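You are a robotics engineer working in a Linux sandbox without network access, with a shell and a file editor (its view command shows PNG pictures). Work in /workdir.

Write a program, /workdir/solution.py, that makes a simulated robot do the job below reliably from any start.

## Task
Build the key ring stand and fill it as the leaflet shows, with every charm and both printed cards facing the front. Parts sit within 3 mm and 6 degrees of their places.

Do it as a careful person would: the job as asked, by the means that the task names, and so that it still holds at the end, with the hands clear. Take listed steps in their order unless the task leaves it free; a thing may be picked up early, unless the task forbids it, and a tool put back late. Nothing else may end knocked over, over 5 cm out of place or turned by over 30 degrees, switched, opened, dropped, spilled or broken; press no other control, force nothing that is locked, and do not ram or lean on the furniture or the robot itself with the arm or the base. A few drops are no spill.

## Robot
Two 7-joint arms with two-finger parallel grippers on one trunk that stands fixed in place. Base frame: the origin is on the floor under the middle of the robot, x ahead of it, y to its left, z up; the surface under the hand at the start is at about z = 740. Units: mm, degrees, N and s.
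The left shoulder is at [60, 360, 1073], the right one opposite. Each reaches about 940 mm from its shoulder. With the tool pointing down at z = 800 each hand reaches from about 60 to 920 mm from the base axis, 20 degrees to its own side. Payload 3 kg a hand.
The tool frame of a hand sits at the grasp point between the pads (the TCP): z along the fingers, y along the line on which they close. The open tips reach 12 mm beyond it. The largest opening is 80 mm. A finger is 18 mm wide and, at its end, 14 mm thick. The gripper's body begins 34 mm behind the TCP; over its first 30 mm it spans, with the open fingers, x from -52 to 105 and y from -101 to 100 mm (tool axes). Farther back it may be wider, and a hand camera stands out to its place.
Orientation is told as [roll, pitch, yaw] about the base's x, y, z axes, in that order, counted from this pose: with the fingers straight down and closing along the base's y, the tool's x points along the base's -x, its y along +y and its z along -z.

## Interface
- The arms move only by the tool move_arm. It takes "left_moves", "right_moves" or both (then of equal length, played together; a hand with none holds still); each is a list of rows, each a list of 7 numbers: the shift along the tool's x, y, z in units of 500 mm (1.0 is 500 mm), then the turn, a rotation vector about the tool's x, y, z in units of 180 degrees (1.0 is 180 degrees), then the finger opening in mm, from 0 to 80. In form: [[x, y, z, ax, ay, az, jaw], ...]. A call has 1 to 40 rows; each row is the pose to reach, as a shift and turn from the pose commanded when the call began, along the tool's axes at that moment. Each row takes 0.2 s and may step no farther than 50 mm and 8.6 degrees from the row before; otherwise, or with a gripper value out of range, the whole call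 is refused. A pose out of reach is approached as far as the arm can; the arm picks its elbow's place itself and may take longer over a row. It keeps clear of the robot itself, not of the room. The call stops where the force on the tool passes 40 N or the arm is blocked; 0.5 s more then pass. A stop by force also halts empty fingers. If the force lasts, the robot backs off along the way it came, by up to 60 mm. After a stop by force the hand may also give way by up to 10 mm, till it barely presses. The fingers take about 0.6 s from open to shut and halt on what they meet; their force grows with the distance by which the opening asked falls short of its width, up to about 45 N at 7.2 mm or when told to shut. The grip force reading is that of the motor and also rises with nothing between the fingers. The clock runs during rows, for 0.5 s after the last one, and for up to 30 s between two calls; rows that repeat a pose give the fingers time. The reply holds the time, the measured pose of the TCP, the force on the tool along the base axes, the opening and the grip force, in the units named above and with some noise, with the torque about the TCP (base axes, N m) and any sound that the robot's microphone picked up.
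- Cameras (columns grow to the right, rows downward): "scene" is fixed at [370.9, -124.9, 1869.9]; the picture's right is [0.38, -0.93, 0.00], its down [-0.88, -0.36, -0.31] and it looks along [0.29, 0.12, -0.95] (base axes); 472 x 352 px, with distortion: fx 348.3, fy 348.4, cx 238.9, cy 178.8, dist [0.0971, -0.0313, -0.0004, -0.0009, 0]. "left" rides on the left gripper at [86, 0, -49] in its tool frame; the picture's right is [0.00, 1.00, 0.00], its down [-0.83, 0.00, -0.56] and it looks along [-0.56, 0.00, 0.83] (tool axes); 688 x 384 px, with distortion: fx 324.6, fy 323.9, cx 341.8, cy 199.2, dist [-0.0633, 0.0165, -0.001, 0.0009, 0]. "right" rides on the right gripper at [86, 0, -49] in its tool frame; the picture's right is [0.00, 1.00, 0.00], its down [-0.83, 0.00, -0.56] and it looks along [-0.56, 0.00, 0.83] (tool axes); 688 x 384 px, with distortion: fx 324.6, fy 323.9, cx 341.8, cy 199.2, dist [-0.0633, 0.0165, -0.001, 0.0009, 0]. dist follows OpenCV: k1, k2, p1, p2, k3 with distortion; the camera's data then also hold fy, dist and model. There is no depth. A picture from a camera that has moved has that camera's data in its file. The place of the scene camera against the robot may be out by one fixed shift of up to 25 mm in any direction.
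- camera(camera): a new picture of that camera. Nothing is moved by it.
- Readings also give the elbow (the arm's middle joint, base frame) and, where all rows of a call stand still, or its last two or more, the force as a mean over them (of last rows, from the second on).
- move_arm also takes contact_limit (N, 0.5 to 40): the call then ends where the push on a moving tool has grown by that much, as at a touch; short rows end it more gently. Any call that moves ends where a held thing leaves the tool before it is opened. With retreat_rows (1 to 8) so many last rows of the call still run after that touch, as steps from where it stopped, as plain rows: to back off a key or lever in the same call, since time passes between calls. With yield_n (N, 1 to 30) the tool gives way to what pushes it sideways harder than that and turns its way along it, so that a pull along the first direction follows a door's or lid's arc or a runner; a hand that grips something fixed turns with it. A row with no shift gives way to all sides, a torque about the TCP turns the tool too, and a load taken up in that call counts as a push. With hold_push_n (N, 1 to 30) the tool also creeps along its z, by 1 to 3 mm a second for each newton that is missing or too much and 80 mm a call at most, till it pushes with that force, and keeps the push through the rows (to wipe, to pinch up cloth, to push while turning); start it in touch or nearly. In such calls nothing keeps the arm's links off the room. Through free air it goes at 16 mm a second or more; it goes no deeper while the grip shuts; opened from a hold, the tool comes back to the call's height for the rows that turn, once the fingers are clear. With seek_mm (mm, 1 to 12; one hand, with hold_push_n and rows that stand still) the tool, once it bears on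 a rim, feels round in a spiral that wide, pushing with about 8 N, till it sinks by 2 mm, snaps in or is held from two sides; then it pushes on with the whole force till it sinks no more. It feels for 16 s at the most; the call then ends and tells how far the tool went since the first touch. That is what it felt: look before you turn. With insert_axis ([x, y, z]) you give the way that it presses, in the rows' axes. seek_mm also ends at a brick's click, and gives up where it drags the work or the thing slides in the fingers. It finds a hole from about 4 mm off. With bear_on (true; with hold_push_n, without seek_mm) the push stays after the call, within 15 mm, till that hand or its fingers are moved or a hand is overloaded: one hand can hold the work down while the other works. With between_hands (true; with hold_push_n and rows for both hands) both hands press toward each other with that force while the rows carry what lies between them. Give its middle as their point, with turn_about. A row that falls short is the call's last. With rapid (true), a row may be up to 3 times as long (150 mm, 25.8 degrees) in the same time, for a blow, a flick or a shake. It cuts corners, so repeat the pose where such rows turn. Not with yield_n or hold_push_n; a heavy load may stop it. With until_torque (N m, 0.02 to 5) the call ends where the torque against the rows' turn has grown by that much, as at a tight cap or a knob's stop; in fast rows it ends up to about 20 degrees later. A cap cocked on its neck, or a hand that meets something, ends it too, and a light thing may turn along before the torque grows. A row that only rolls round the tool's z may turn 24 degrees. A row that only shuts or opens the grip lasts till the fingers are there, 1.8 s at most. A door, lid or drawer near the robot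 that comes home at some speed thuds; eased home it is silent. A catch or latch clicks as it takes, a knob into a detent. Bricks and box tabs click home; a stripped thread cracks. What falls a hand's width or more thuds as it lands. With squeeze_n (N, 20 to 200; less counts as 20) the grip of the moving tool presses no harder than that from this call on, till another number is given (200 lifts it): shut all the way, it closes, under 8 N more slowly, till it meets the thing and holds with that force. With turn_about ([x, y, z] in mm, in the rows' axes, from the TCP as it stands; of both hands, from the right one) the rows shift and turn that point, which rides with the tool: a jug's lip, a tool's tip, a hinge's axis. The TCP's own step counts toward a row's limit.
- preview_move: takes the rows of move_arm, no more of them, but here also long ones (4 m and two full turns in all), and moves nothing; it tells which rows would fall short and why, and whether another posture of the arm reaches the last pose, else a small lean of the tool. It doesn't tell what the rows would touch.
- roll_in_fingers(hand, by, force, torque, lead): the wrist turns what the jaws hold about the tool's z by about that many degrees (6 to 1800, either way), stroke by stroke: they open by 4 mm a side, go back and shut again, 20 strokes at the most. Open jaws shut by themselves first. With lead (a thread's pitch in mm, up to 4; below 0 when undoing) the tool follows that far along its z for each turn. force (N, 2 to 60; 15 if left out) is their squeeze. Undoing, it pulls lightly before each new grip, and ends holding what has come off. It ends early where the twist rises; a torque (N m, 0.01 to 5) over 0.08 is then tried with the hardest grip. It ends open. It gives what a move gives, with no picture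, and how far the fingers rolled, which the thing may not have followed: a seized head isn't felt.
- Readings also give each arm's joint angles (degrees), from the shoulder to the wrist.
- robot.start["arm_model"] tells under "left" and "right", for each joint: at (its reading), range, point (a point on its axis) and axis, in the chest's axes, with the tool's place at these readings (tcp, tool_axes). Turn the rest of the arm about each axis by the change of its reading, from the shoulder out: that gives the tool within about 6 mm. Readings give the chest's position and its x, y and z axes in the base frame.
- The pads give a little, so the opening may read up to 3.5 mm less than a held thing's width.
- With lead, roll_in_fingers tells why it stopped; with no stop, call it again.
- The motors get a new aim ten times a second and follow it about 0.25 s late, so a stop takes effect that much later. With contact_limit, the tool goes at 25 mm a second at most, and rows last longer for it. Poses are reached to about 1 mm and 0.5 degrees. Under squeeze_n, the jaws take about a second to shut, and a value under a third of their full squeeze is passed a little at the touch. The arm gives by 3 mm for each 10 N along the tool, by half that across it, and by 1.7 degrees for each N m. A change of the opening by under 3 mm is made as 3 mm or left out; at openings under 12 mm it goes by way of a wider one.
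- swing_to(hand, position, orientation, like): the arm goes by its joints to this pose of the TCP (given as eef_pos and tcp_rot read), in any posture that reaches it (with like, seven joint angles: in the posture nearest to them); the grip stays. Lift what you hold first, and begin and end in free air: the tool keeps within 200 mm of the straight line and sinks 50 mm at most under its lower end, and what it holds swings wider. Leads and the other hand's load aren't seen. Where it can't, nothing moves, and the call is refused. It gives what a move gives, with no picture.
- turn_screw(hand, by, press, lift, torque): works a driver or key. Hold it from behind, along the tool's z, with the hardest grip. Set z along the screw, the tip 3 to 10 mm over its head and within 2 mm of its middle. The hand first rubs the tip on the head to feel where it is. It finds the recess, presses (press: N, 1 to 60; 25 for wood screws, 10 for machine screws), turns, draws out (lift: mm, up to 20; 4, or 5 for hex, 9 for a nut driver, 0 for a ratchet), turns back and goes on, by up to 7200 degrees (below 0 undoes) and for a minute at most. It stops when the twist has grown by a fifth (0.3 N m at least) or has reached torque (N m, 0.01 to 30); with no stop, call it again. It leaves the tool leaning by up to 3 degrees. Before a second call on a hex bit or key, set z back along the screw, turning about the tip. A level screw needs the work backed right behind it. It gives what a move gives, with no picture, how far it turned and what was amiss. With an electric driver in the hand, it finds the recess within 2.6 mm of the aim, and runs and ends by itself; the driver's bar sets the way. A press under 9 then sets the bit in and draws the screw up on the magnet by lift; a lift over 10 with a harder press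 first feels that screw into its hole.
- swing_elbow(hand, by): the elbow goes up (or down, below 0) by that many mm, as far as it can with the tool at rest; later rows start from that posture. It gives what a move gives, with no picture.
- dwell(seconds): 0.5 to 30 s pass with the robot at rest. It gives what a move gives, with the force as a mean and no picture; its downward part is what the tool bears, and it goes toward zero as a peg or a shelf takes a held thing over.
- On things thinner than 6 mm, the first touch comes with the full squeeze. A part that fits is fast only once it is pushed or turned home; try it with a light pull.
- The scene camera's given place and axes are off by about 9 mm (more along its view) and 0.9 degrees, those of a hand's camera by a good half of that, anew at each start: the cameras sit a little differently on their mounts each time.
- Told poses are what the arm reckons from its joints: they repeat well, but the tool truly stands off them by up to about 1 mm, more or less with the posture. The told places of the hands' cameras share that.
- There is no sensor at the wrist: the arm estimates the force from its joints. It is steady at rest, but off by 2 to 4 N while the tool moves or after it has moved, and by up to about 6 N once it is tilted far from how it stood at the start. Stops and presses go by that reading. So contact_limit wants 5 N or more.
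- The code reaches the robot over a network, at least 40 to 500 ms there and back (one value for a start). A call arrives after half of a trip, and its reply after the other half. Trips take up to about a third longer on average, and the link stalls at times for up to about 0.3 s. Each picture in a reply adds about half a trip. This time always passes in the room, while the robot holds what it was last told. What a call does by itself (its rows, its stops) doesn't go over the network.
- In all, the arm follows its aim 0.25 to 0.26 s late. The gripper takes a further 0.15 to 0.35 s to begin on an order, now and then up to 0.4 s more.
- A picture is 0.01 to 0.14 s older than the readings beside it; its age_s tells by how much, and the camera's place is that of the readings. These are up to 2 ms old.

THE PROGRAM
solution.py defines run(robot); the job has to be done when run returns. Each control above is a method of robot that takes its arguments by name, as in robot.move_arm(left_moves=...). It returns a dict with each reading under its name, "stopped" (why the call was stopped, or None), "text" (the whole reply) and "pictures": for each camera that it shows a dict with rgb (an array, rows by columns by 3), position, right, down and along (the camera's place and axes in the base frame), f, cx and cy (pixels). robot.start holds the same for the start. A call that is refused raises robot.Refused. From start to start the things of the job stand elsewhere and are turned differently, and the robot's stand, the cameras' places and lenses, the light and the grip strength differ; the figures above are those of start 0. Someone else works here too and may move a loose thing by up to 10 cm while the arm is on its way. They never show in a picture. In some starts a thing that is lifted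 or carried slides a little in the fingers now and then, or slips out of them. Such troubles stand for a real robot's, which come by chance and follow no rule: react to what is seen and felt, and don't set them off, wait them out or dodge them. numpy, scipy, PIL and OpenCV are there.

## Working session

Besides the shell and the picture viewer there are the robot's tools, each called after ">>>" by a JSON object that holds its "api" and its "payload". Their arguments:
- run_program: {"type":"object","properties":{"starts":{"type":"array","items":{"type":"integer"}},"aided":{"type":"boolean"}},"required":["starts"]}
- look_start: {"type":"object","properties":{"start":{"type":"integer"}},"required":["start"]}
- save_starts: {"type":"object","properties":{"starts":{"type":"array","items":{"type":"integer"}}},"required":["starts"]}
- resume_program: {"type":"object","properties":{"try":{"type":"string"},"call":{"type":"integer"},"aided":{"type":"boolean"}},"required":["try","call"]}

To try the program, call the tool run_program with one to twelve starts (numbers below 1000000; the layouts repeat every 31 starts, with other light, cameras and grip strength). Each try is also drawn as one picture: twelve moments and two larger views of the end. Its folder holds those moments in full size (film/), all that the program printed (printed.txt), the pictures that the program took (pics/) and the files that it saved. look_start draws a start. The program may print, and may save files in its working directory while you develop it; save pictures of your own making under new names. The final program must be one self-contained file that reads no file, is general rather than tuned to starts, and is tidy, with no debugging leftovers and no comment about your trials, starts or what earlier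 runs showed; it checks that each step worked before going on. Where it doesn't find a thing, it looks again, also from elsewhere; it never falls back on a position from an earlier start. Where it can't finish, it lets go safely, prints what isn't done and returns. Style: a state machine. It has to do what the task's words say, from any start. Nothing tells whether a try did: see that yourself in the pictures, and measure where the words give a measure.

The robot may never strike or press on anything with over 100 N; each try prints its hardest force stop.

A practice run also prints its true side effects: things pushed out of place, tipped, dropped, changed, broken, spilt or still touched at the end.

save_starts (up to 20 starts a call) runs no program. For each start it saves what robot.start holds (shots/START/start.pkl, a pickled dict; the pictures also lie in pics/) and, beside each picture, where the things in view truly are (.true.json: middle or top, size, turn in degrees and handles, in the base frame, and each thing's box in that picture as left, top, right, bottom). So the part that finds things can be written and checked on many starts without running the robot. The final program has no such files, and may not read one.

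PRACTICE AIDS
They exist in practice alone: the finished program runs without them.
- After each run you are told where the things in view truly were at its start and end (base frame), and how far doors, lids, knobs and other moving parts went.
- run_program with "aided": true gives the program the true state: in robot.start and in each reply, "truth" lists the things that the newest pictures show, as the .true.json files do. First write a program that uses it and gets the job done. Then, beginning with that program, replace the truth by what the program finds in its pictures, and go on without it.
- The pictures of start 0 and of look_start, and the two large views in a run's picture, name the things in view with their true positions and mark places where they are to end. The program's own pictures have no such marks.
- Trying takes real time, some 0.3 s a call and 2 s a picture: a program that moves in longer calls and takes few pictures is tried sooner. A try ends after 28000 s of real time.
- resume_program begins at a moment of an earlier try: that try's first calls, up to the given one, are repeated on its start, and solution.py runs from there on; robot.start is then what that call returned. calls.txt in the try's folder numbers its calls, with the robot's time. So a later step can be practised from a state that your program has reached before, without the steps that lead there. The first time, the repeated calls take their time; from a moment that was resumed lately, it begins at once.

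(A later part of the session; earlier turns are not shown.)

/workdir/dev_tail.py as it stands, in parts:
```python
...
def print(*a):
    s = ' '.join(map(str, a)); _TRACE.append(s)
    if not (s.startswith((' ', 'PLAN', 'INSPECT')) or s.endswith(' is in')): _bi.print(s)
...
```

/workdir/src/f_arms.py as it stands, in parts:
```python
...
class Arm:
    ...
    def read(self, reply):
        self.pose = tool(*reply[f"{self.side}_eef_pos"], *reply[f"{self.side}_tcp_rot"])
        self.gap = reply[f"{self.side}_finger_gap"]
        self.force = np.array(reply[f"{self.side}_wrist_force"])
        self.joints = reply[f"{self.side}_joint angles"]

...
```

View /workdir/v/p.png

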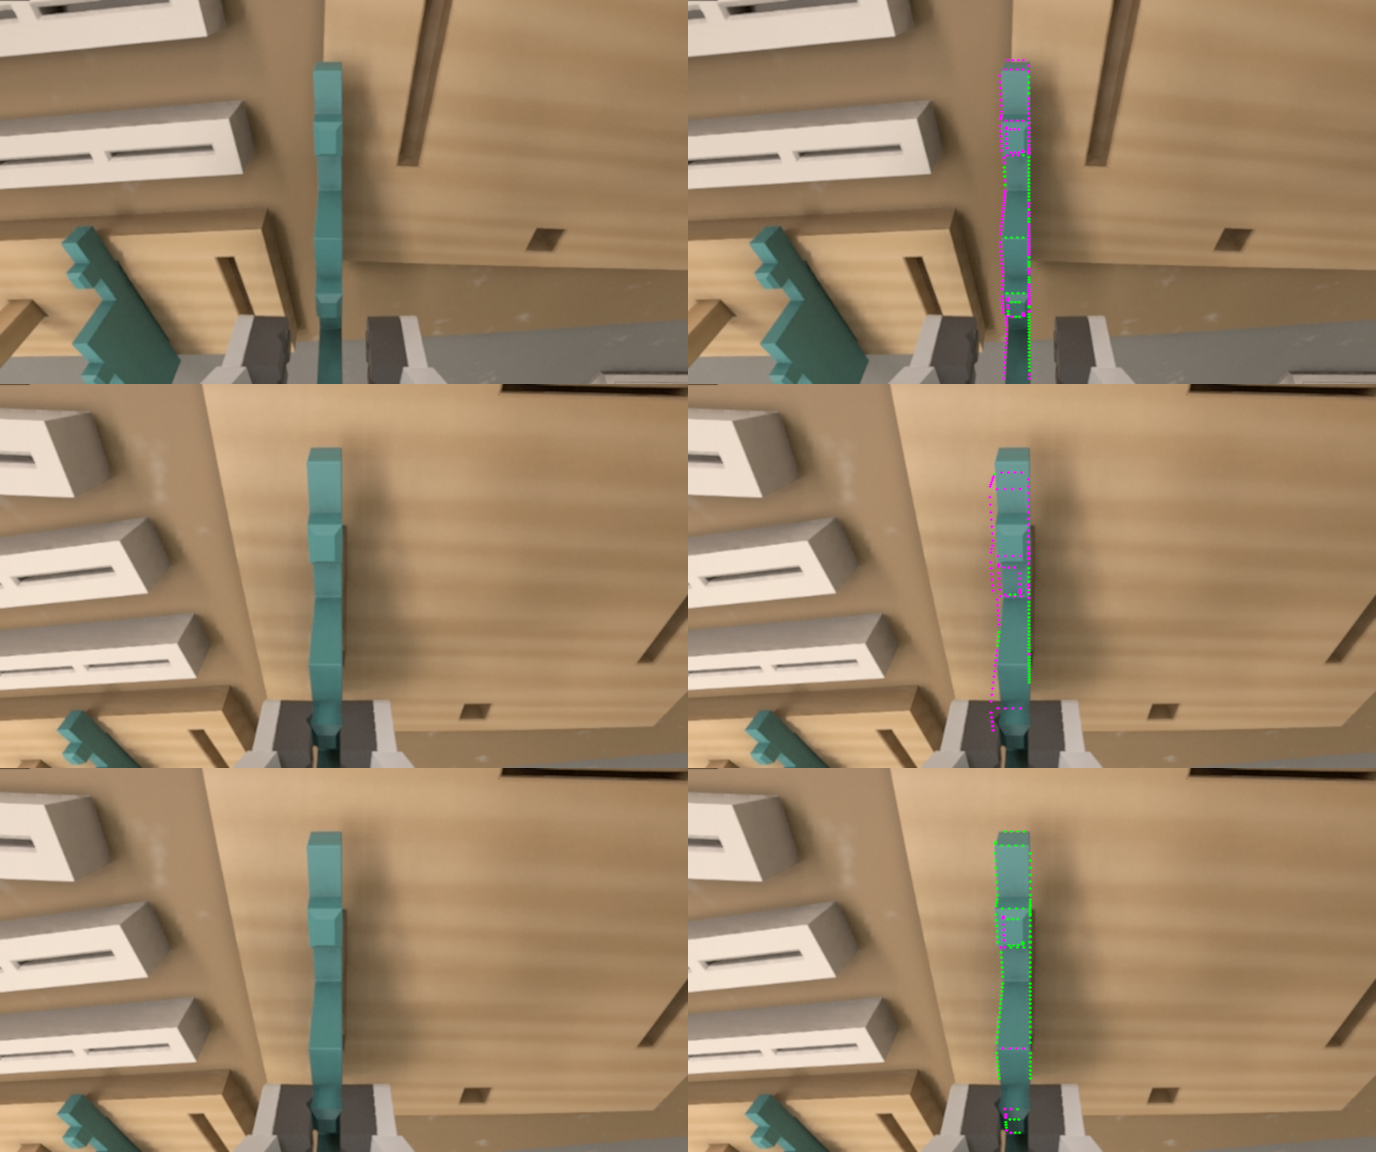

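```bash
cd /workdir && cat > t62.py <<'E'
import glob,re,collections,numpy as np
S=collections.defaultdict(list)
for f in glob.glob('runs/028*/trace.txt')+glob.glob('runs/038*/trace.txt')+glob.glob('runs/04[12]*/trace.txt'):
    l=open(f).read().split('\n')
    for i in range(len(l)-4):
        if 'fit grasp' in l[i] and 'fit grasp' in l[i+2] and 'support' in l[i+1] and 'support' in l[i+3] and 'support' in l[i-1] and 'grasp' not in l[i-2]:
            n=l[i+1].split()[1];n=n if n in('side','rail','post','sign','price') else 'ring'
            S[n].append((float(l[i+1].split()[-1]),float(l[i+3].split()[-1]),l[i+2].split('grasp')[1],f[5:18]))
for n,v in S.items():
    a=np.array([x[:2] for x in v]);print(n,len(v),np.percentile(a[:,0],[0,5,25,50,75]).round(2),np.percentile(a[:,1]-a[:,0],[50,75,90,100]).round(2))
    if n in('side','rail','post','sign','price'):
        for x in v:
            if x[0]<0.7 or x[1]-x[0]>0.08: print('    ',x)
E
python t62.py
```

```text
side 46 [0.55 0.58 0.83 0.88 0.9 ] [0.   0.02 0.06 0.12]
     (0.55, 0.58, ' [-3.31  0.32  3.33 -0.06  0.45  0.07]', '042_start8/tr')
     (0.58, 0.63, ' [ 3.53 -0.    7.47  0.08 -2.55 -0.05]', '042_start8/tr')
     (0.6, 0.68, ' [ 4.41  0.18  6.95  0.08 -1.13 -0.12]', '042_start8/tr')
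     (0.58, 0.69, ' [ 4.32  0.08  6.81  0.08 -1.45 -0.1 ]', '042_start8/tr')
     (0.57, 0.69, ' [ 4.19  0.15  6.78  0.09 -1.97 -0.08]', '042_start8/tr')
post 20 [0.37 0.66 0.81 0.85 0.86] [0.   0.   0.01 0.46]
     (0.68, 0.68, ' [0.11 0.16 0.02 0.1  0.26 0.04]', '028_start110/')
     (0.37, 0.83, ' [-0.15  0.22 16.46 -0.01  0.64  0.03]', '041_start121/')
rail 60 [0.14 0.79 0.88 0.93 0.95] [0.   0.   0.02 0.78]
     (0.14, 0.92, ' [ 1.15  0.08  1.52  0.   -1.27 -0.  ]', '041_start140/')
     (0.78, 0.9, ' [ 1.71  0.   -1.63  0.01 -1.65 -0.01]', '042_start0/tr')
sign 20 [0.44 0.59 0.77 0.88 0.91] [0.02 0.05 0.14 0.18]
     (0.68, 0.86, ' [ 1.38  0.14 -5.23  0.   -0.74  0.02]', '042_start26/t')
     (0.6, 0.69, ' [-1.12  0.13  2.2  -0.13 -1.32 -0.03]', '042_start8/tr')
     (0.78, 0.93, ' [-0.1   0.06  2.64 -0.03 -1.38 -0.03]', '041_start118/')
     (0.44, 0.58, ' [-0.65  0.48  1.85 -0.08 -0.89  0.06]', '041_start118/')
price 14 [0.63 0.64 0.75 0.9  0.93] [0.01 0.03 0.05 0.13]
     (0.8, 0.93, ' [ 0.82  0.16  2.78 -0.01 -0.49  0.04]', '028_start110/')
     (0.64, 0.64, ' [-0.99  0.16  1.24 -0.03  0.74  0.03]', '041_start140/')
     (0.63, 0.68, ' [-0.36  0.14  0.88  0.01  0.54  0.01]', '041_start118/')
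ring 228 [0.44 0.68 0.79 0.85 0.91] [0.   0.02 0.04 0.16]
```

```bash
cd /workdir && wc -l src/*.py && cat src/e_stray.py
```

```text
   179 src/a_geometry.py
   101 src/b_kit.py
   180 src/c_vision.py
   146 src/d_search.py
   161 src/e_stray.py
   184 src/f_arms.py
   492 src/g_plans.py
   748 src/j_job.py
  2191 total
# -------------------------------------------------------------------- finding a thing that fell

class Traces:
    """The edges in a picture that no known part accounts for, as a field and as pairs of rays."""

    def __init__(self, picture, parts):
        self.picture, self.eye = picture, picture.camera[:3, 3]
        occluders, unknown = picture.occluders(parts), np.ones(picture.rgb.shape[:2], np.float32)
        known = [Edges(picture, part, occluders) for part in parts]
        self.known, self.shown = np.vstack([edges.points for edges in known]), np.concatenate([edges.hits() for edges in known])
        for pixel in picture.project(self.known)[0]:
            cv2.circle(unknown, np.rint(pixel).astype(int).tolist(), 2, 0, -1)
        self.unknown = unknown
        unknown[picture.fingers_row:] = 0
        du, dv = picture.slopes
        doubled = np.dstack([(du * du - dv * dv).sum(2), (2 * du * dv).sum(2)])     # twice the edge's angle
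        contrast = np.maximum(np.sqrt(np.linalg.norm(doubled, axis=2)) - 1.0, 0)
        self.field = cv2.GaussianBlur(unit(doubled) * (unknown * contrast / (contrast + 5))[..., None], (0, 0), 1.3)
        detector = cv2.createLineSegmentDetector(cv2.LSD_REFINE_STD, 0.8, 0.6, 1.0)
        segments = np.vstack([detector.detect(np.ascontiguousarray(picture.rgb[..., k], np.uint8))[0].reshape(-1, 2, 2)
                              for k in range(3)])
        segments = segments[np.linalg.norm(segments[:, 1] - segments[:, 0], axis=1) > 14]
        segments = segments[sample(unknown, np.linspace(segments[:, 0], segments[:, 1], 12)).mean(0) > 0.55]
        self.rays = picture.rays(segments)

    def verdict(self, parts, part):
        """Of the part's edge points in view that no other edge lies near: how many are met, and how many there are.

        A known edge that the part would hide counts as one of them, and as met if it is missing.
        """
        edges = Edges(self.picture, part, self.picture.occluders(parts))
        own = sample(self.unknown, edges.pixels[None])[0] > 0.5 if len(edges.points) else []
        behind = Solids([(part.pose, part.shape.boxes)]).hide(self.known, self.eye)
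        return np.array([edges.hits()[own].sum() + (~self.shown[behind]).sum() / 2, np.sum(own) + behind.sum() / 2])

    def evidence(self, points, along):
        """How plainly an edge in the given direction runs through each point of a table of points."""
        pixels, inside = self.picture.project(points)
        du, dv = np.moveaxis(unit(self.picture.project(points + 0.5 * along)[0] - pixels), -1, 0)
        field = np.concatenate([sample(self.field, pixels[k:k + 30000]) for k in range(0, len(pixels), 30000)])
        return inside * (field[..., 0] * (dv * dv - du * du) - field[..., 1] * 2 * du * dv)


def stray_lines(traces, region, count=80):
    """The ends of straight edges in the region that two pictures show and the others bear out."""
    lines, sources = [], []
    for first, second in itertools.permutations(traces, 2):
        planes = [unit(np.cross(trace.rays[:, 0], trace.rays[:, 1])) for trace in (first, second)]
        depths = planes[1] @ (second.eye - first.eye) / (first.rays @ planes[1].T + 1e-12)
        ends = np.swapaxes(first.eye + depths[..., None] * first.rays[:, :, None], 1, 2)
        spans = (second.rays[:, 0] * second.rays[:, 1]).sum(1)
        valid = (np.einsum("abk,bek->abe", unit(ends.mean(2) - second.eye), second.rays) > spans[:, None]).all(2)
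        valid &= ((ends > region[0]) & (ends < region[1])).all((2, 3)) & (np.abs(planes[0] @ planes[1].T) < 0.97)
        valid &= np.linalg.norm(ends[:, :, 1] - ends[:, :, 0], axis=2) > 15
        lines.extend(ends[valid])
        sources.extend((first, segment) for segment in np.nonzero(valid)[0])
    if not lines:
        return []
    lines, kept, used = np.array(lines), [], set()
    points, ways = np.linspace(lines[:, 0], lines[:, 1], 12, axis=1), unit(lines[:, 1:] - lines[:, :1])
    for index in np.argsort(-sum(np.maximum(trace.evidence(points, ways).mean(1), 0) ** 0.5 for trace in traces)):
        line = lines[index]
        if sources[index] not in used and len(kept) < count and all(
                np.abs(line - other[::way]).max() > 3 for other in kept for way in (1, -1)):
            kept.append(line)
        used.add(sources[index])
    return kept


def line_frame(start, end):
    """A frame at the start of a line with its x along it."""
    hinge = np.cross([1, 0, 0], unit(end - start) + [0, 1e-6, 0])
    return from_vector(np.r_[start, unit(hinge) * np.degrees(np.arccos(unit(end - start)[0]))])


def swept_poses(shape, lines):
    """The poses in which an edge of the shape ends where one of the lines does, at every roll about it."""
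    rolls, poses = np.array([pose(roll=angle) for angle in range(0, 360, 3)]), []
    for strand in np.flatnonzero(np.bincount(shape.strand) > 6):
        points = shape.points[shape.strand == strand]
        edge = points[[0, -1]] + np.outer([-1, 1], points[1] - points[0])
        for line, way, own_way in itertools.product(lines, (1, -1), (1, -1)):
            if 0.55 < np.linalg.norm(line[1] - line[0]) / np.linalg.norm(edge[1] - edge[0]) < 1.08:
                poses.extend(line_frame(*line[::way]) @ rolls @ inv(line_frame(*edge[::own_way])))
    return np.array(poses).reshape(-1, 4, 4)


def find_in_fingers(picture, parts, card):
    """Fits a held card that may have turned far between the pads; returns how well the picture bears it out."""
    grasp, results = card.carrier, []
    before = grasp.local
    for turn in sorted(range(-96, 97, 12), key=abs):
        grasp.local = pose(z=6, pitch=turn) @ pose(z=-6) @ before
        fit([picture], parts, {grasp: [3, 0.4, 3, 0.2, 4, 0.2]})
        results.append((support([picture], parts, [card]), grasp.local))
        if results[-1][0] > 0.85:
            break
    quality, grasp.local = max(results, key=lambda result: result[0])
    return quality


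def flips(shape):
    """The four ways round in which a card takes up the same room."""
    return [pose(*shape.middle) @ pose(roll=roll, yaw=yaw) @ pose(*-shape.middle) for roll in (0, 180) for yaw in (0, 180)]


def lettering(picture, parts, card):
    """For each way round: how many points of the card's line of print show ink, and how many are in view."""
    half_width, low, high = CARDS[card.shape]
    spots = grid_probes(0, [-1.2], np.linspace(-half_width, half_width, 40), np.linspace(low, high, 6))[:, :3]
    either_way = [Part(card.name, card.shape, card.pose @ flip) for flip in flips(card.shape)]
    eye, occluders, counts = picture.camera[:3, 3], picture.occluders(parts + either_way), []
    contrast = np.linalg.norm(np.dstack(picture.slopes), axis=2) / (cv2.blur(picture.rgb.sum(2), (15, 15)) + 60)
    for flip in flips(card.shape):
        points = apply(card.pose @ flip, spots)
        pixels, clear = picture.project(points)
        clear &= unit(points - eye) @ (card.pose @ flip)[:3, 0] > 0.35
        clear &= ~np.any([occluders.hide(apply(card.pose @ flip, spots + [0, y, z]), eye)
                          for y in (-2, 2) for z in (-2, 2)], axis=0)
        counts.append([(clear & (sample(contrast, pixels[None])[0] > 0.03)).sum(), clear.sum()])
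    return np.array(counts)


def face_forward(card, counts):
    """Books a card as lying the way round that its lettering shows; a face out of view may or may not be printed."""
    options = [card.local @ flip for flip in flips(card.shape)]
    likely = (counts[:, 0] + 4) / (counts[:, 1] + 20) + [0.01 * option[2, 2] * card.fallen for option in options]
    card.local = options[likely.argmax()]


def lies_at_rest(part, others):
    """Whether a part touches something without lying inside it."""
    points = apply(part.pose, (part.shape.points - part.shape.middle) * 0.9 + part.shape.middle)
    buried = sum(other.shape.contains(apply(inv(other.pose), points + [0, 0, 1.5])) for other in others)
    return Solids([(part.pose, part.shape.bulk)]).clearances(obstacles(others)).min() < 4 and np.mean(buried > 0) < 0.3


def find_fallen(pictures, parts, part, region, expected):
    """Moves a part to the pose, of any tilt, in which the pictures show it; returns how well they do."""
    shape, others = part.shape, [other for other in parts if other is not part]
    traces = [Traces(picture, others) for picture in pictures]
    guesses = np.concatenate([expected, swept_poses(shape, stray_lines(traces, region))])
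    for count, keep in ((14, 3000), (120, 3000)):
        some = np.random.default_rng(0).permutation(len(shape.points))[:count]
        points, along = (vectors[some] @ np.swapaxes(guesses[:, :3, :3], 1, 2) for vectors in (shape.points, shape.along))
        points += guesses[:, None, :3, 3]
        scores = sum(trace.evidence(points, along).mean(1) for trace in traces) - 9 * (points[..., 2].min(1) < region[0, 2])
        guesses = guesses[np.argsort(-scores)[:keep]]
    distinct = list(expected)
    for guess in guesses:
        if len(distinct) < len(expected) + 6 and not any(shape.coincide(guess, other, 3) for other in distinct):
            distinct.append(guess)
    results = []
    for part.local in distinct:
        fit(pictures, parts, {part: [1.5, 1.5, 1.5, 2, 2, 2]})
        met, count = sum(trace.verdict(parts, part) for trace in traces) * [lies_at_rest(part, others), 1]
        results.append((met - 0.5 * count, met / max(count, 100), part.local))
    _, quality, part.local = max(results, key=lambda result: result[0])
    return quality
```

```bash
cd /workdir && sed -n 1,420p src/j_job.py
```

```text
# --------------------------------------------------------------------------- the state machine

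LOOSE = [3, 3, 0.7, 0.15, 0.15, 1.0]             # doubts: mm along and degrees about x, y, z
FIXED = [4, 0.01, 0.01, 0.01, 0.01, 0.3]
ON_AN_EDGE = [2, 3, 1, 0.5, 2, 1]
IN_SEAT = [0.8, 0.8, 0.5, 0.3, 0.5, 0.3]
ASKEW = [1.5, 1.5, 3, 2, 2, 1]
IN_FINGERS = [0.6, 0.3, 0.6, 0.15, 0.3, 0.15]
SLID = [4, 0.3, 4, 0.15, 3, 0.15]
CAMERA = [4, 4, 8, 0.5, 0.5, 0.5]
WELL_SEEN, IN_PLACE, SEATED = 0.65, 0.78, 0.55   # share of the edges that a good fit meets: afar, near by, in the stand
MOST_SETBACKS, MOST_FAILURES, MOST_DRAGS, MOST_PUSHES = 15, 30, 10, 20
SEARCH_SPOTS = np.array(list(itertools.product((600.0, 780.0), np.arange(-400, 401, 160.0))))
ALOFT = 1050.0                                   # over this height a hand is clear of everything
EMPTY = 0.25                                     # opening of shut fingers that hold nothing


class State(Enum):
    SURVEY = "survey"
    CHOOSE = "choose"
    TAKE = "take"
    DRAG = "drag"
    HOIST = "hoist"
    SET_IN = "set_in"
    CHECK = "check"
    RETREAT = "retreat"
    SEARCH = "search"
    RECOVER = "recover"
    PUSH = "push"
    PICK_UP = "pick_up"
    EXAMINE = "examine"
    REGRIP = "regrip"
    HAND_OVER = "hand_over"
    SET_DOWN = "set_down"
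    INSPECT = "inspect"
    FINISH = "finish"


def lean_of(part):
    return CARD_LEAN if part.shape is KEY_RING else 0


def resting_height(part):
    return BOARD_Z - min(low[2] for low, _ in part.shape.bulk)


def levelled(part, place=None):
    """The pose of a part that stands flat on the board at this place, or at its own."""
    place = part.pose if place is None else place
    return pose(*place[:2, 3], resting_height(part), yaw=heading(place))


class Job:
    """Each state is a method that does one step and names the next state."""

    def __init__(self, robot):
        self.arms = self.left, self.right = Arm(robot, "left"), Arm(robot, "right")
        self.refusal = robot.Refused
        self.parts, self.seats = [], []
        self.missing, self.just_found, self.failed = [], [], []
        self.rack_drawn = False
        self.base = self.rack = self.board = self.table = self.site = self.plan = self.relay = None
        self.setbacks = self.drags = self.pushes = self.tries_to_leave = 0

    def run(self):
        state = State.SURVEY
        while state is not None:
            try:
                state = getattr(self, state.value)()
            except (Trouble, self.refusal) as trouble:
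                state = self.after_trouble(state, trouble)
        undone = [seat.label for seat in self.seats or leaflet(None) if seat.part is None]
        print("not done: " + ", ".join(undone) if undone else "the stand is built and filled")

    def after_trouble(self, state, trouble):
        """A held part gets a second try and is then put back; an empty hand draws back and plans anew."""
        print(f"{state.value}: {trouble}")
        self.setbacks += 1
        plan = self.plan
        if state is State.FINISH:
            self.tries_to_leave += 1
            return State.FINISH if self.tries_to_leave < 3 else None
        if state is State.SURVEY:
            return State.SURVEY if self.setbacks < 4 else State.FINISH
        if state in (State.CHOOSE, State.INSPECT) or self.setbacks > MOST_SETBACKS:
            return State.FINISH
        if state in (State.CHECK, State.RECOVER):
            return state
        if not plan.part.held:
            self.failed.append(plan.key)
            plan.part.misses += state is State.PICK_UP
            return State.CHOOSE if state is State.RETREAT else State.RETREAT
        if plan.arm.gap < EMPTY:
            return State.RECOVER
        plan.attempts += 1
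        if state in (State.PICK_UP, State.EXAMINE, State.REGRIP, State.HAND_OVER, State.SET_DOWN):
            return State.REGRIP if plan.attempts < 3 else State.SET_DOWN
        if plan.attempts == 1 and plan.part.shape in CARDS:
            return State.EXAMINE
        if plan.attempts == 2:
            self.failed.append(plan.key)
            plan.seat = plan.part.origin
        return State.SET_IN if plan.attempts < 5 else State.SET_DOWN

    # ---- getting about

    def travel(self, arm, goal, jaw=None):
        """Brings the arm to the goal, with the other one out of its way."""
        holding = self.held_by(arm) is not None
        self.park(self.other(arm))
        if arm.jams > 1 or (not holding and (abs(arm.joints[2]) > 33 or lies_low(arm.aim) or lies_low(goal))):
            self.park(arm)
        if not holding and lies_low(goal) and not arm.swing(raised(goal, OVER_LOW)):
            raise Trouble("the hand cannot get down so low")
        arm.move(*plan_route(arm, self.parts, goal, arm.gap if holding else max(arm.gap, jaw or 0)), jaw=jaw)

    def rise(self, arm):
        """Brings the arm up into free air; from an awkward posture it goes by the joints."""
        if arm.aim[2, 3] > ALOFT:
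            return
        low = lies_low(arm.aim)
        if low and arm.jams < 2:
            arm.move((raised(arm.aim, OVER_LOW), CAREFUL))
        if not ((low or arm.jams > 1) and arm.swing(arm.rest)):
            arm.move(*plan_route(arm, self.parts, tool(640, 240 * arm.sign, ALOFT + 10), arm.gap))

    def park(self, arm):
        """Going by the joints also undoes the elbow's creeping sideways as the wrist turns to and fro."""
        if distance_between(arm.aim, arm.rest) > 20:
            self.rise(arm)
            if not arm.swing(arm.rest):
                arm.move((arm.rest, FAST))

    def other(self, arm):
        return self.right if arm is self.left else self.left

    def held_by(self, arm):
        return next((part for part in self.parts if part.carrier is arm.grasp), None)

    def family(self, part):
        return [other for other in self.parts if other.rides_on(part)]

    # ---- measuring

    def add(self, *arguments, **named):
        self.parts.append(Part(*arguments, **named))
        return self.parts[-1]

    def measure(self, picture, root):
        """Fits a loose thing and what stands on it anew; tells whether it is still about where it was."""
        before = root.local
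        if root.shape is RAIL and tilt(before) > 4:
            doubt = ON_AN_EDGE
        else:
            doubt, root.local = LOOSE, levelled(root)
        fit([picture], self.parts, {root: doubt})
        enough = IN_PLACE - (0.15 if root in self.just_found else 0)
        self.just_found = []
        if support([picture], self.parts, self.family(root), play=1.0) >= enough:
            return True
        root.local = before
        self.missing = [part for part in self.loose() if part.shape is root.shape]
        return False

    def loose(self):
        """The things on the board that are still needed."""
        return [part for part in self.parts
                if part.carrier is None and not part.fallen and (part.shape in (BASE, RAIL) or len(self.family(part)) > 1)]

    def refit(self, picture, part, near, far):
        """Fits a part that has some play, near where it was and farther off; returns how good either fit is.

        The second one is kept only if it is plainly the better.
        """
        before, qualities, places = part.local, [], []
        seen = self.family(part) if part.shape is None else [part]
        for doubt, search in ((near, False), (far, True)):
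            part.local = before
            fit([picture], self.parts, {part: doubt}, search=search)
            qualities.append(support([picture], self.parts, seen))
            places.append(part.local)
        part.local = places[qualities[1] > qualities[0] + 0.15]
        return qualities

    def seen_pose(self, picture, part):
        """Where one picture shows a part that stands in a seat, and how well."""
        nominal = part.local
        quality = max(self.refit(picture, part, IN_SEAT, ASKEW))
        seen, part.local = part.pose, nominal
        return seen, quality

    def locate(self, pictures, part, region, last_known=False):
        """Searches the region for a missing thing, perhaps at its last place first; tells whether it was found."""
        others = [other.pose for other in self.parts if other.shape is part.shape and other not in self.missing]
        before = part.local

        def free(place):
            return not any((np.abs((inv(other) @ place)[:2, 3]) < (20, 200)).all() for other in others)

        def trials():
            if last_known:
                yield levelled(part), IN_PLACE
            for guess in candidates(pictures, PATTERNS[part.shape], region, 5):
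                yield guess, WELL_SEEN

        for guess, enough in trials():
            if free(guess) and settle(pictures, self.parts, part, guess) >= enough and free(part.pose):
                self.missing.remove(part)
                return True
        part.local = before
        return False

    # ---- states

    def survey(self):
        """Looks over the table, calibrates both cameras on the kit, and finds every part."""
        pictures = {arm: [] for arm in self.arms}
        shift = (0, 35, -35)[self.setbacks % 3]
        for x, aside, z, yaw in ((540, 270, 1040, 0), (690, 175, 1010, 50), (690, 175, 1010, -20),
                                 (690, 175, 1010, -90), (690, 175, 1010, -160)):
            paths = {}
            for arm in self.arms:
                goal, arm.jaw = tool(x + shift, aside * arm.sign - 25, z - shift / 2, yaw=yaw * arm.sign), 14
                paths[arm] = arm.path((goal, FAST)) + [goal]
            drive(paths)
            for arm in self.arms:
                pictures[arm].append(arm.look())
        self.parts = []
        self.base = self.add("base", BASE, np.eye(4))
        for guess in candidates(sum(pictures.values(), []), PATTERNS[BASE], KIT_AREA, 5):
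            for arm in self.arms:
                self.base.local, arm.mount = guess, arm.told_mount
                fit(pictures[arm], self.parts, {self.base: [4, 4, 0.3, 0.05, 0.05, 1.5]}, CAMERA)
            if settle(pictures[self.right], self.parts, self.base, self.base.local) >= WELL_SEEN:
                break
        else:
            raise Trouble("the base is not to be seen")
        self.find_kit(pictures)
        for arm in self.arms:
            roots = {part: LOOSE for part in self.parts if part.shape in (BASE, HOLDER, RACK)}
            for root in roots:
                root.local = levelled(root)
            if overhang(self.board, [self.base.pose])[0] > 16:
                roots[self.base] = ASKEW
            fit(pictures[arm], self.parts, roots, CAMERA, search=False)
        self.tell_colours(pictures[self.left])
        self.table = self.add("table", TABLE, RACK_TO_TABLE @ pose(*self.rack.pose[:3, 3]))
        fit(pictures[self.left], self.parts, {self.table: FIXED, self.board: LOOSE})
        self.left.wall = self.table.pose[1, 3]
        self.site = building_site(self.base, self.board, self.parts, self.left)
        self.seats = leaflet(self.base)
        return State.CHOOSE

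    def find_kit(self, pictures):
        holder = self.add("parts holder", HOLDER, np.eye(4))
        for y in (90, 20):
            self.add("side", SIDE, pose(0, y), holder)
        self.add("post", POST, pose(0, -60, yaw=90), holder)
        self.rack = self.add("card rack", RACK, np.eye(4))
        cards = [("sign", SIGN, 0), ("price card", PRICE_CARD, 0)] + 12 * [("key ring", KEY_RING, CARD_LEAN)]
        for (name, shape, lean), (x, y, _) in zip(cards, RACK_SLOTS):
            self.add(name, shape, pose(x, y, 2), self.rack, lean)
        self.missing = [holder, self.rack, *(self.add("rail", RAIL, np.eye(4)) for _ in STEPS)]
        for part in list(self.missing):
            order = self.arms if part is self.rack else self.arms[::-1]
            if not any(self.locate(pictures[arm], part, KIT_AREA) for arm in order):
                raise Trouble(f"the {part.name} is not to be seen")
        self.board = self.add("board", BOARD, levelled(self.rack) @ RACK_TO_BOARD)

    def tell_colours(self, pictures):
        """Names each key ring after the colour of its card; there are three of each."""
        rings = [part for part in self.parts if part.shape is KEY_RING]
        colours = [face_colour(pictures, self.parts, ring) for ring in rings]
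        if any(colour is None for colour in colours):
            raise Trouble("not every key ring is to be seen")
        names = [name for name in CARD_COLOURS for _ in STEPS]
        misfit = np.linalg.norm(np.array(colours)[:, None] - [CARD_COLOURS[name] for name in names], axis=2)
        for ring, index in zip(rings, linear_sum_assignment(misfit ** 2)[1]):
            ring.name = names[index]

    def due(self):
        """The empty seats that wait for no other."""
        return [seat for seat in self.seats
                if seat.part is None and all(earlier.part or earlier.put_off for earlier in seat.after)]

    def choose(self):
        """Picks the next errand; a card that cannot be had for now is put off."""
        due = self.due()
        if not due:
            return State.INSPECT
        if self.base_is_caught():
            due = [min(due, key=lambda seat: seat.pose[0, 3] if seat.wants == "side" else np.inf)]
        self.plan = next(filter(None, self.plans(due)), None)
        if self.plan is None:
            seat = next((seat for seat in due if not seat.put_off), due[0])
            if seat.put_off or seat.wants in ("side", "post", "rail"):
                raise Trouble(f"no way to put in the {seat.label}")
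            print(f"the {seat.label} has to wait")
            seat.put_off = True
            return State.CHOOSE
        if not self.plan.part.fallen:
            return State.TAKE
        if self.plan.part not in self.just_found:
            return State.RECOVER
        return State.PUSH if isinstance(self.plan, Push) else State.PICK_UP

    def plans(self, due):
        """Plans for the next errand, the most direct kind first; None where there is none of a kind."""
        def best(options):
            return best_plan(self.parts, options, self.failed)

        def rescues(parts):
            for part in parts:
                yield best(transfers(self.arms, [part], [seat for seat in due if seat.wants == part.name]))
                yield best(pick_ups(self.arms, self.parts, part))
                yield part.shape in CARDS and best(scoops(self.arms, self.parts, part))

        offered = {seat: self.offered_for(seat) for seat in due}
        tidy = {seat: [part for part in parts if not part.fallen] for seat, parts in offered.items()}
        fallen = [part for part in self.parts if part.fallen and any(part in parts for parts in offered.values())]
        yield len(self.family(self.base)) == 2 and self.plan_for_base(4, 10)
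        yield from rescues(part for part in fallen if part.misses < 2)
        for name, seat in {seat.wants: seat for seat in due}.items():
            yield best(transfers(self.arms, tidy[seat], [seat for seat in due if seat.wants == name]))
            yield best(transfers(self.arms, [part for part in tidy[seat] if part.root is not self.base], halfway([seat])))
        yield any(tidy.values()) and (self.plan_for_base(2.5, 6) or self.plan_for_rack(sum(tidy.values(), [])))
        yield from (best(transfers(self.arms, parts, [None])) for parts in tidy.values())
        if self.pushes < MOST_PUSHES:
            yield from (best(pushes(self.arms, self.parts, part, self.rack, self.table.pose[0, 3]))
                        for part in fallen if part.shape in CARDS)
        yield from rescues(part for part in fallen if part.misses >= 2)

    def base_is_caught(self):
        return overhang(self.board, [self.base.pose])[0] > 16 and self.base.pose[0, 3] < self.site[0] - 12

    def plan_for_base(self, degrees, distance):
        """With a side or a rail for a handle, the base is turned to face the robot and drawn near."""
        (x, y), yaw = self.base.pose[:2, 3], heading(self.base.pose)
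        if self.drags >= MOST_DRAGS or (abs(yaw) < degrees and np.linalg.norm(self.site - (x, y)) < distance):
            return None
        self.drags += 1
        ways = ([level_way((x, y, yaw), (x + 40, y, yaw))] if self.base_is_caught() else
                ways_to_site(self.base, self.board, self.parts, self.site))
        handles = [part for part in self.family(self.base) if part.shape in (SIDE, RAIL)]
        return plan_drag(self.arms, self.parts, handles, ways)

    def offered_for(self, seat):
        """The parts that could go into a seat; one that waits in the stand for a new grip comes first."""
        seated = [other.part for other in self.seats]
        offered = [part for part in self.parts if part.name == seat.wants and part not in seated]
        return [part for part in offered if part.root is self.base] or offered

    def plan_for_rack(self, wanted):
        """A rack with a card that is out of reach is drawn a little nearer by a card in its middle."""
        if self.rack_drawn or not any(part.root is self.rack for part in wanted):
            return None
        self.rack_drawn = True
        x, y = self.rack.pose[:2, 3]
        yaw = heading(self.rack.pose)
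        cards = sorted(self.family(self.rack)[1:], key=lambda card: abs(card.local[1, 3]) + card.local[0, 3] / 10)
        return plan_drag(self.arms, self.parts, cards[:2], [level_way((x, y, yaw), (x - 35, y, yaw))])

    def take(self):
        """Looks at the part from close by, grips it and, unless it is a handle, lifts it out."""
        plan = self.plan
        arm, part, planned = plan.arm, plan.part, plan.taking
        self.travel(arm, backed_off(planned, 30), jaw=plan.opening)
        picture = arm.look()
        if not self.measure(picture, part.root):
            return State.SEARCH
        if distance_between(plan.taking, planned) > 5 or angle_between(plan.taking, planned) > 3:
            return State.CHOOSE
        target = plan.taking
        firm = part if part.shape in (SIDE, POST, RAIL) else part.carrier
        if firm.carrier is not None:
            target = self.seen_pose(picture, firm)[0] @ inv(firm.pose) @ target
        part.origin = self.place_of(part)
        self.close_on(plan, target)
        if plan.drag:
            return State.HOIST if part.root is self.base and self.base_is_caught() else State.DRAG
        self.book(plan, target)
        arm.move((raised(target, SEAT_DEPTH + HOVER), SLOW))
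        return State.SET_IN if plan.seat else State.REGRIP

    def close_on(self, plan, target):
        arm, play = plan.arm, 1.35 + plan.part.fallen * plan.grip.width / 4
        entry = plan.entry if plan.sweep else target
        arm.move((backed_off(entry, 20), CAREFUL), (entry, SLOW))
        arm.move(jaw=0)
        if plan.sweep:
            arm.move(*((place, CREEP) for place in plan.sweep[1:]), (raised(target, 4), CREEP))
        if arm.gap < EMPTY or abs(arm.gap + 0.65 - plan.grip.width) > play:
            raise Trouble(f"the fingers did not close on the {plan.part.name}")

    def book(self, plan, target):
        """From now on the part counts as held by the plan's arm, whose fingers have shut near the target."""
        local = inv(plan.grip.pose)
        local[[0, 2], 3] += (inv(plan.arm.pose) @ target)[[0, 2], 3]
        plan.arm.grasp.local = np.eye(4)
        plan.part.put(local, plan.arm.grasp)
        self.plan = replace(plan, turn=0)

    def place_of(self, part):
        """A seat that stands for the place where a part is now."""
        label = f"{part.name} in its former place"
        if part.carrier is None:
            return Seat(label, part.name, levelled(part))
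        return Seat(label, part.name, part.local @ tipped(-part.lean), Seat(label, "", None, part=part.carrier))

    def drag(self):
        """Slides a carrier over the board by the part that stands in it, a stretch at a time."""
        arm, carrier, way = self.plan.arm, self.plan.part.root, self.plan.drag
        square, gap = inv(levelled(carrier)) @ arm.aim, arm.gap
        hold, twisted = raised(square, 2), False
        while way and arm.gap < gap + 10:
            count = 2 if twisted else 4
            place, way = way[:count][-1], way[count:]
            if arm.margin(place @ hold) < 0:
                break
            arm.move((place @ hold, SLOW))
```

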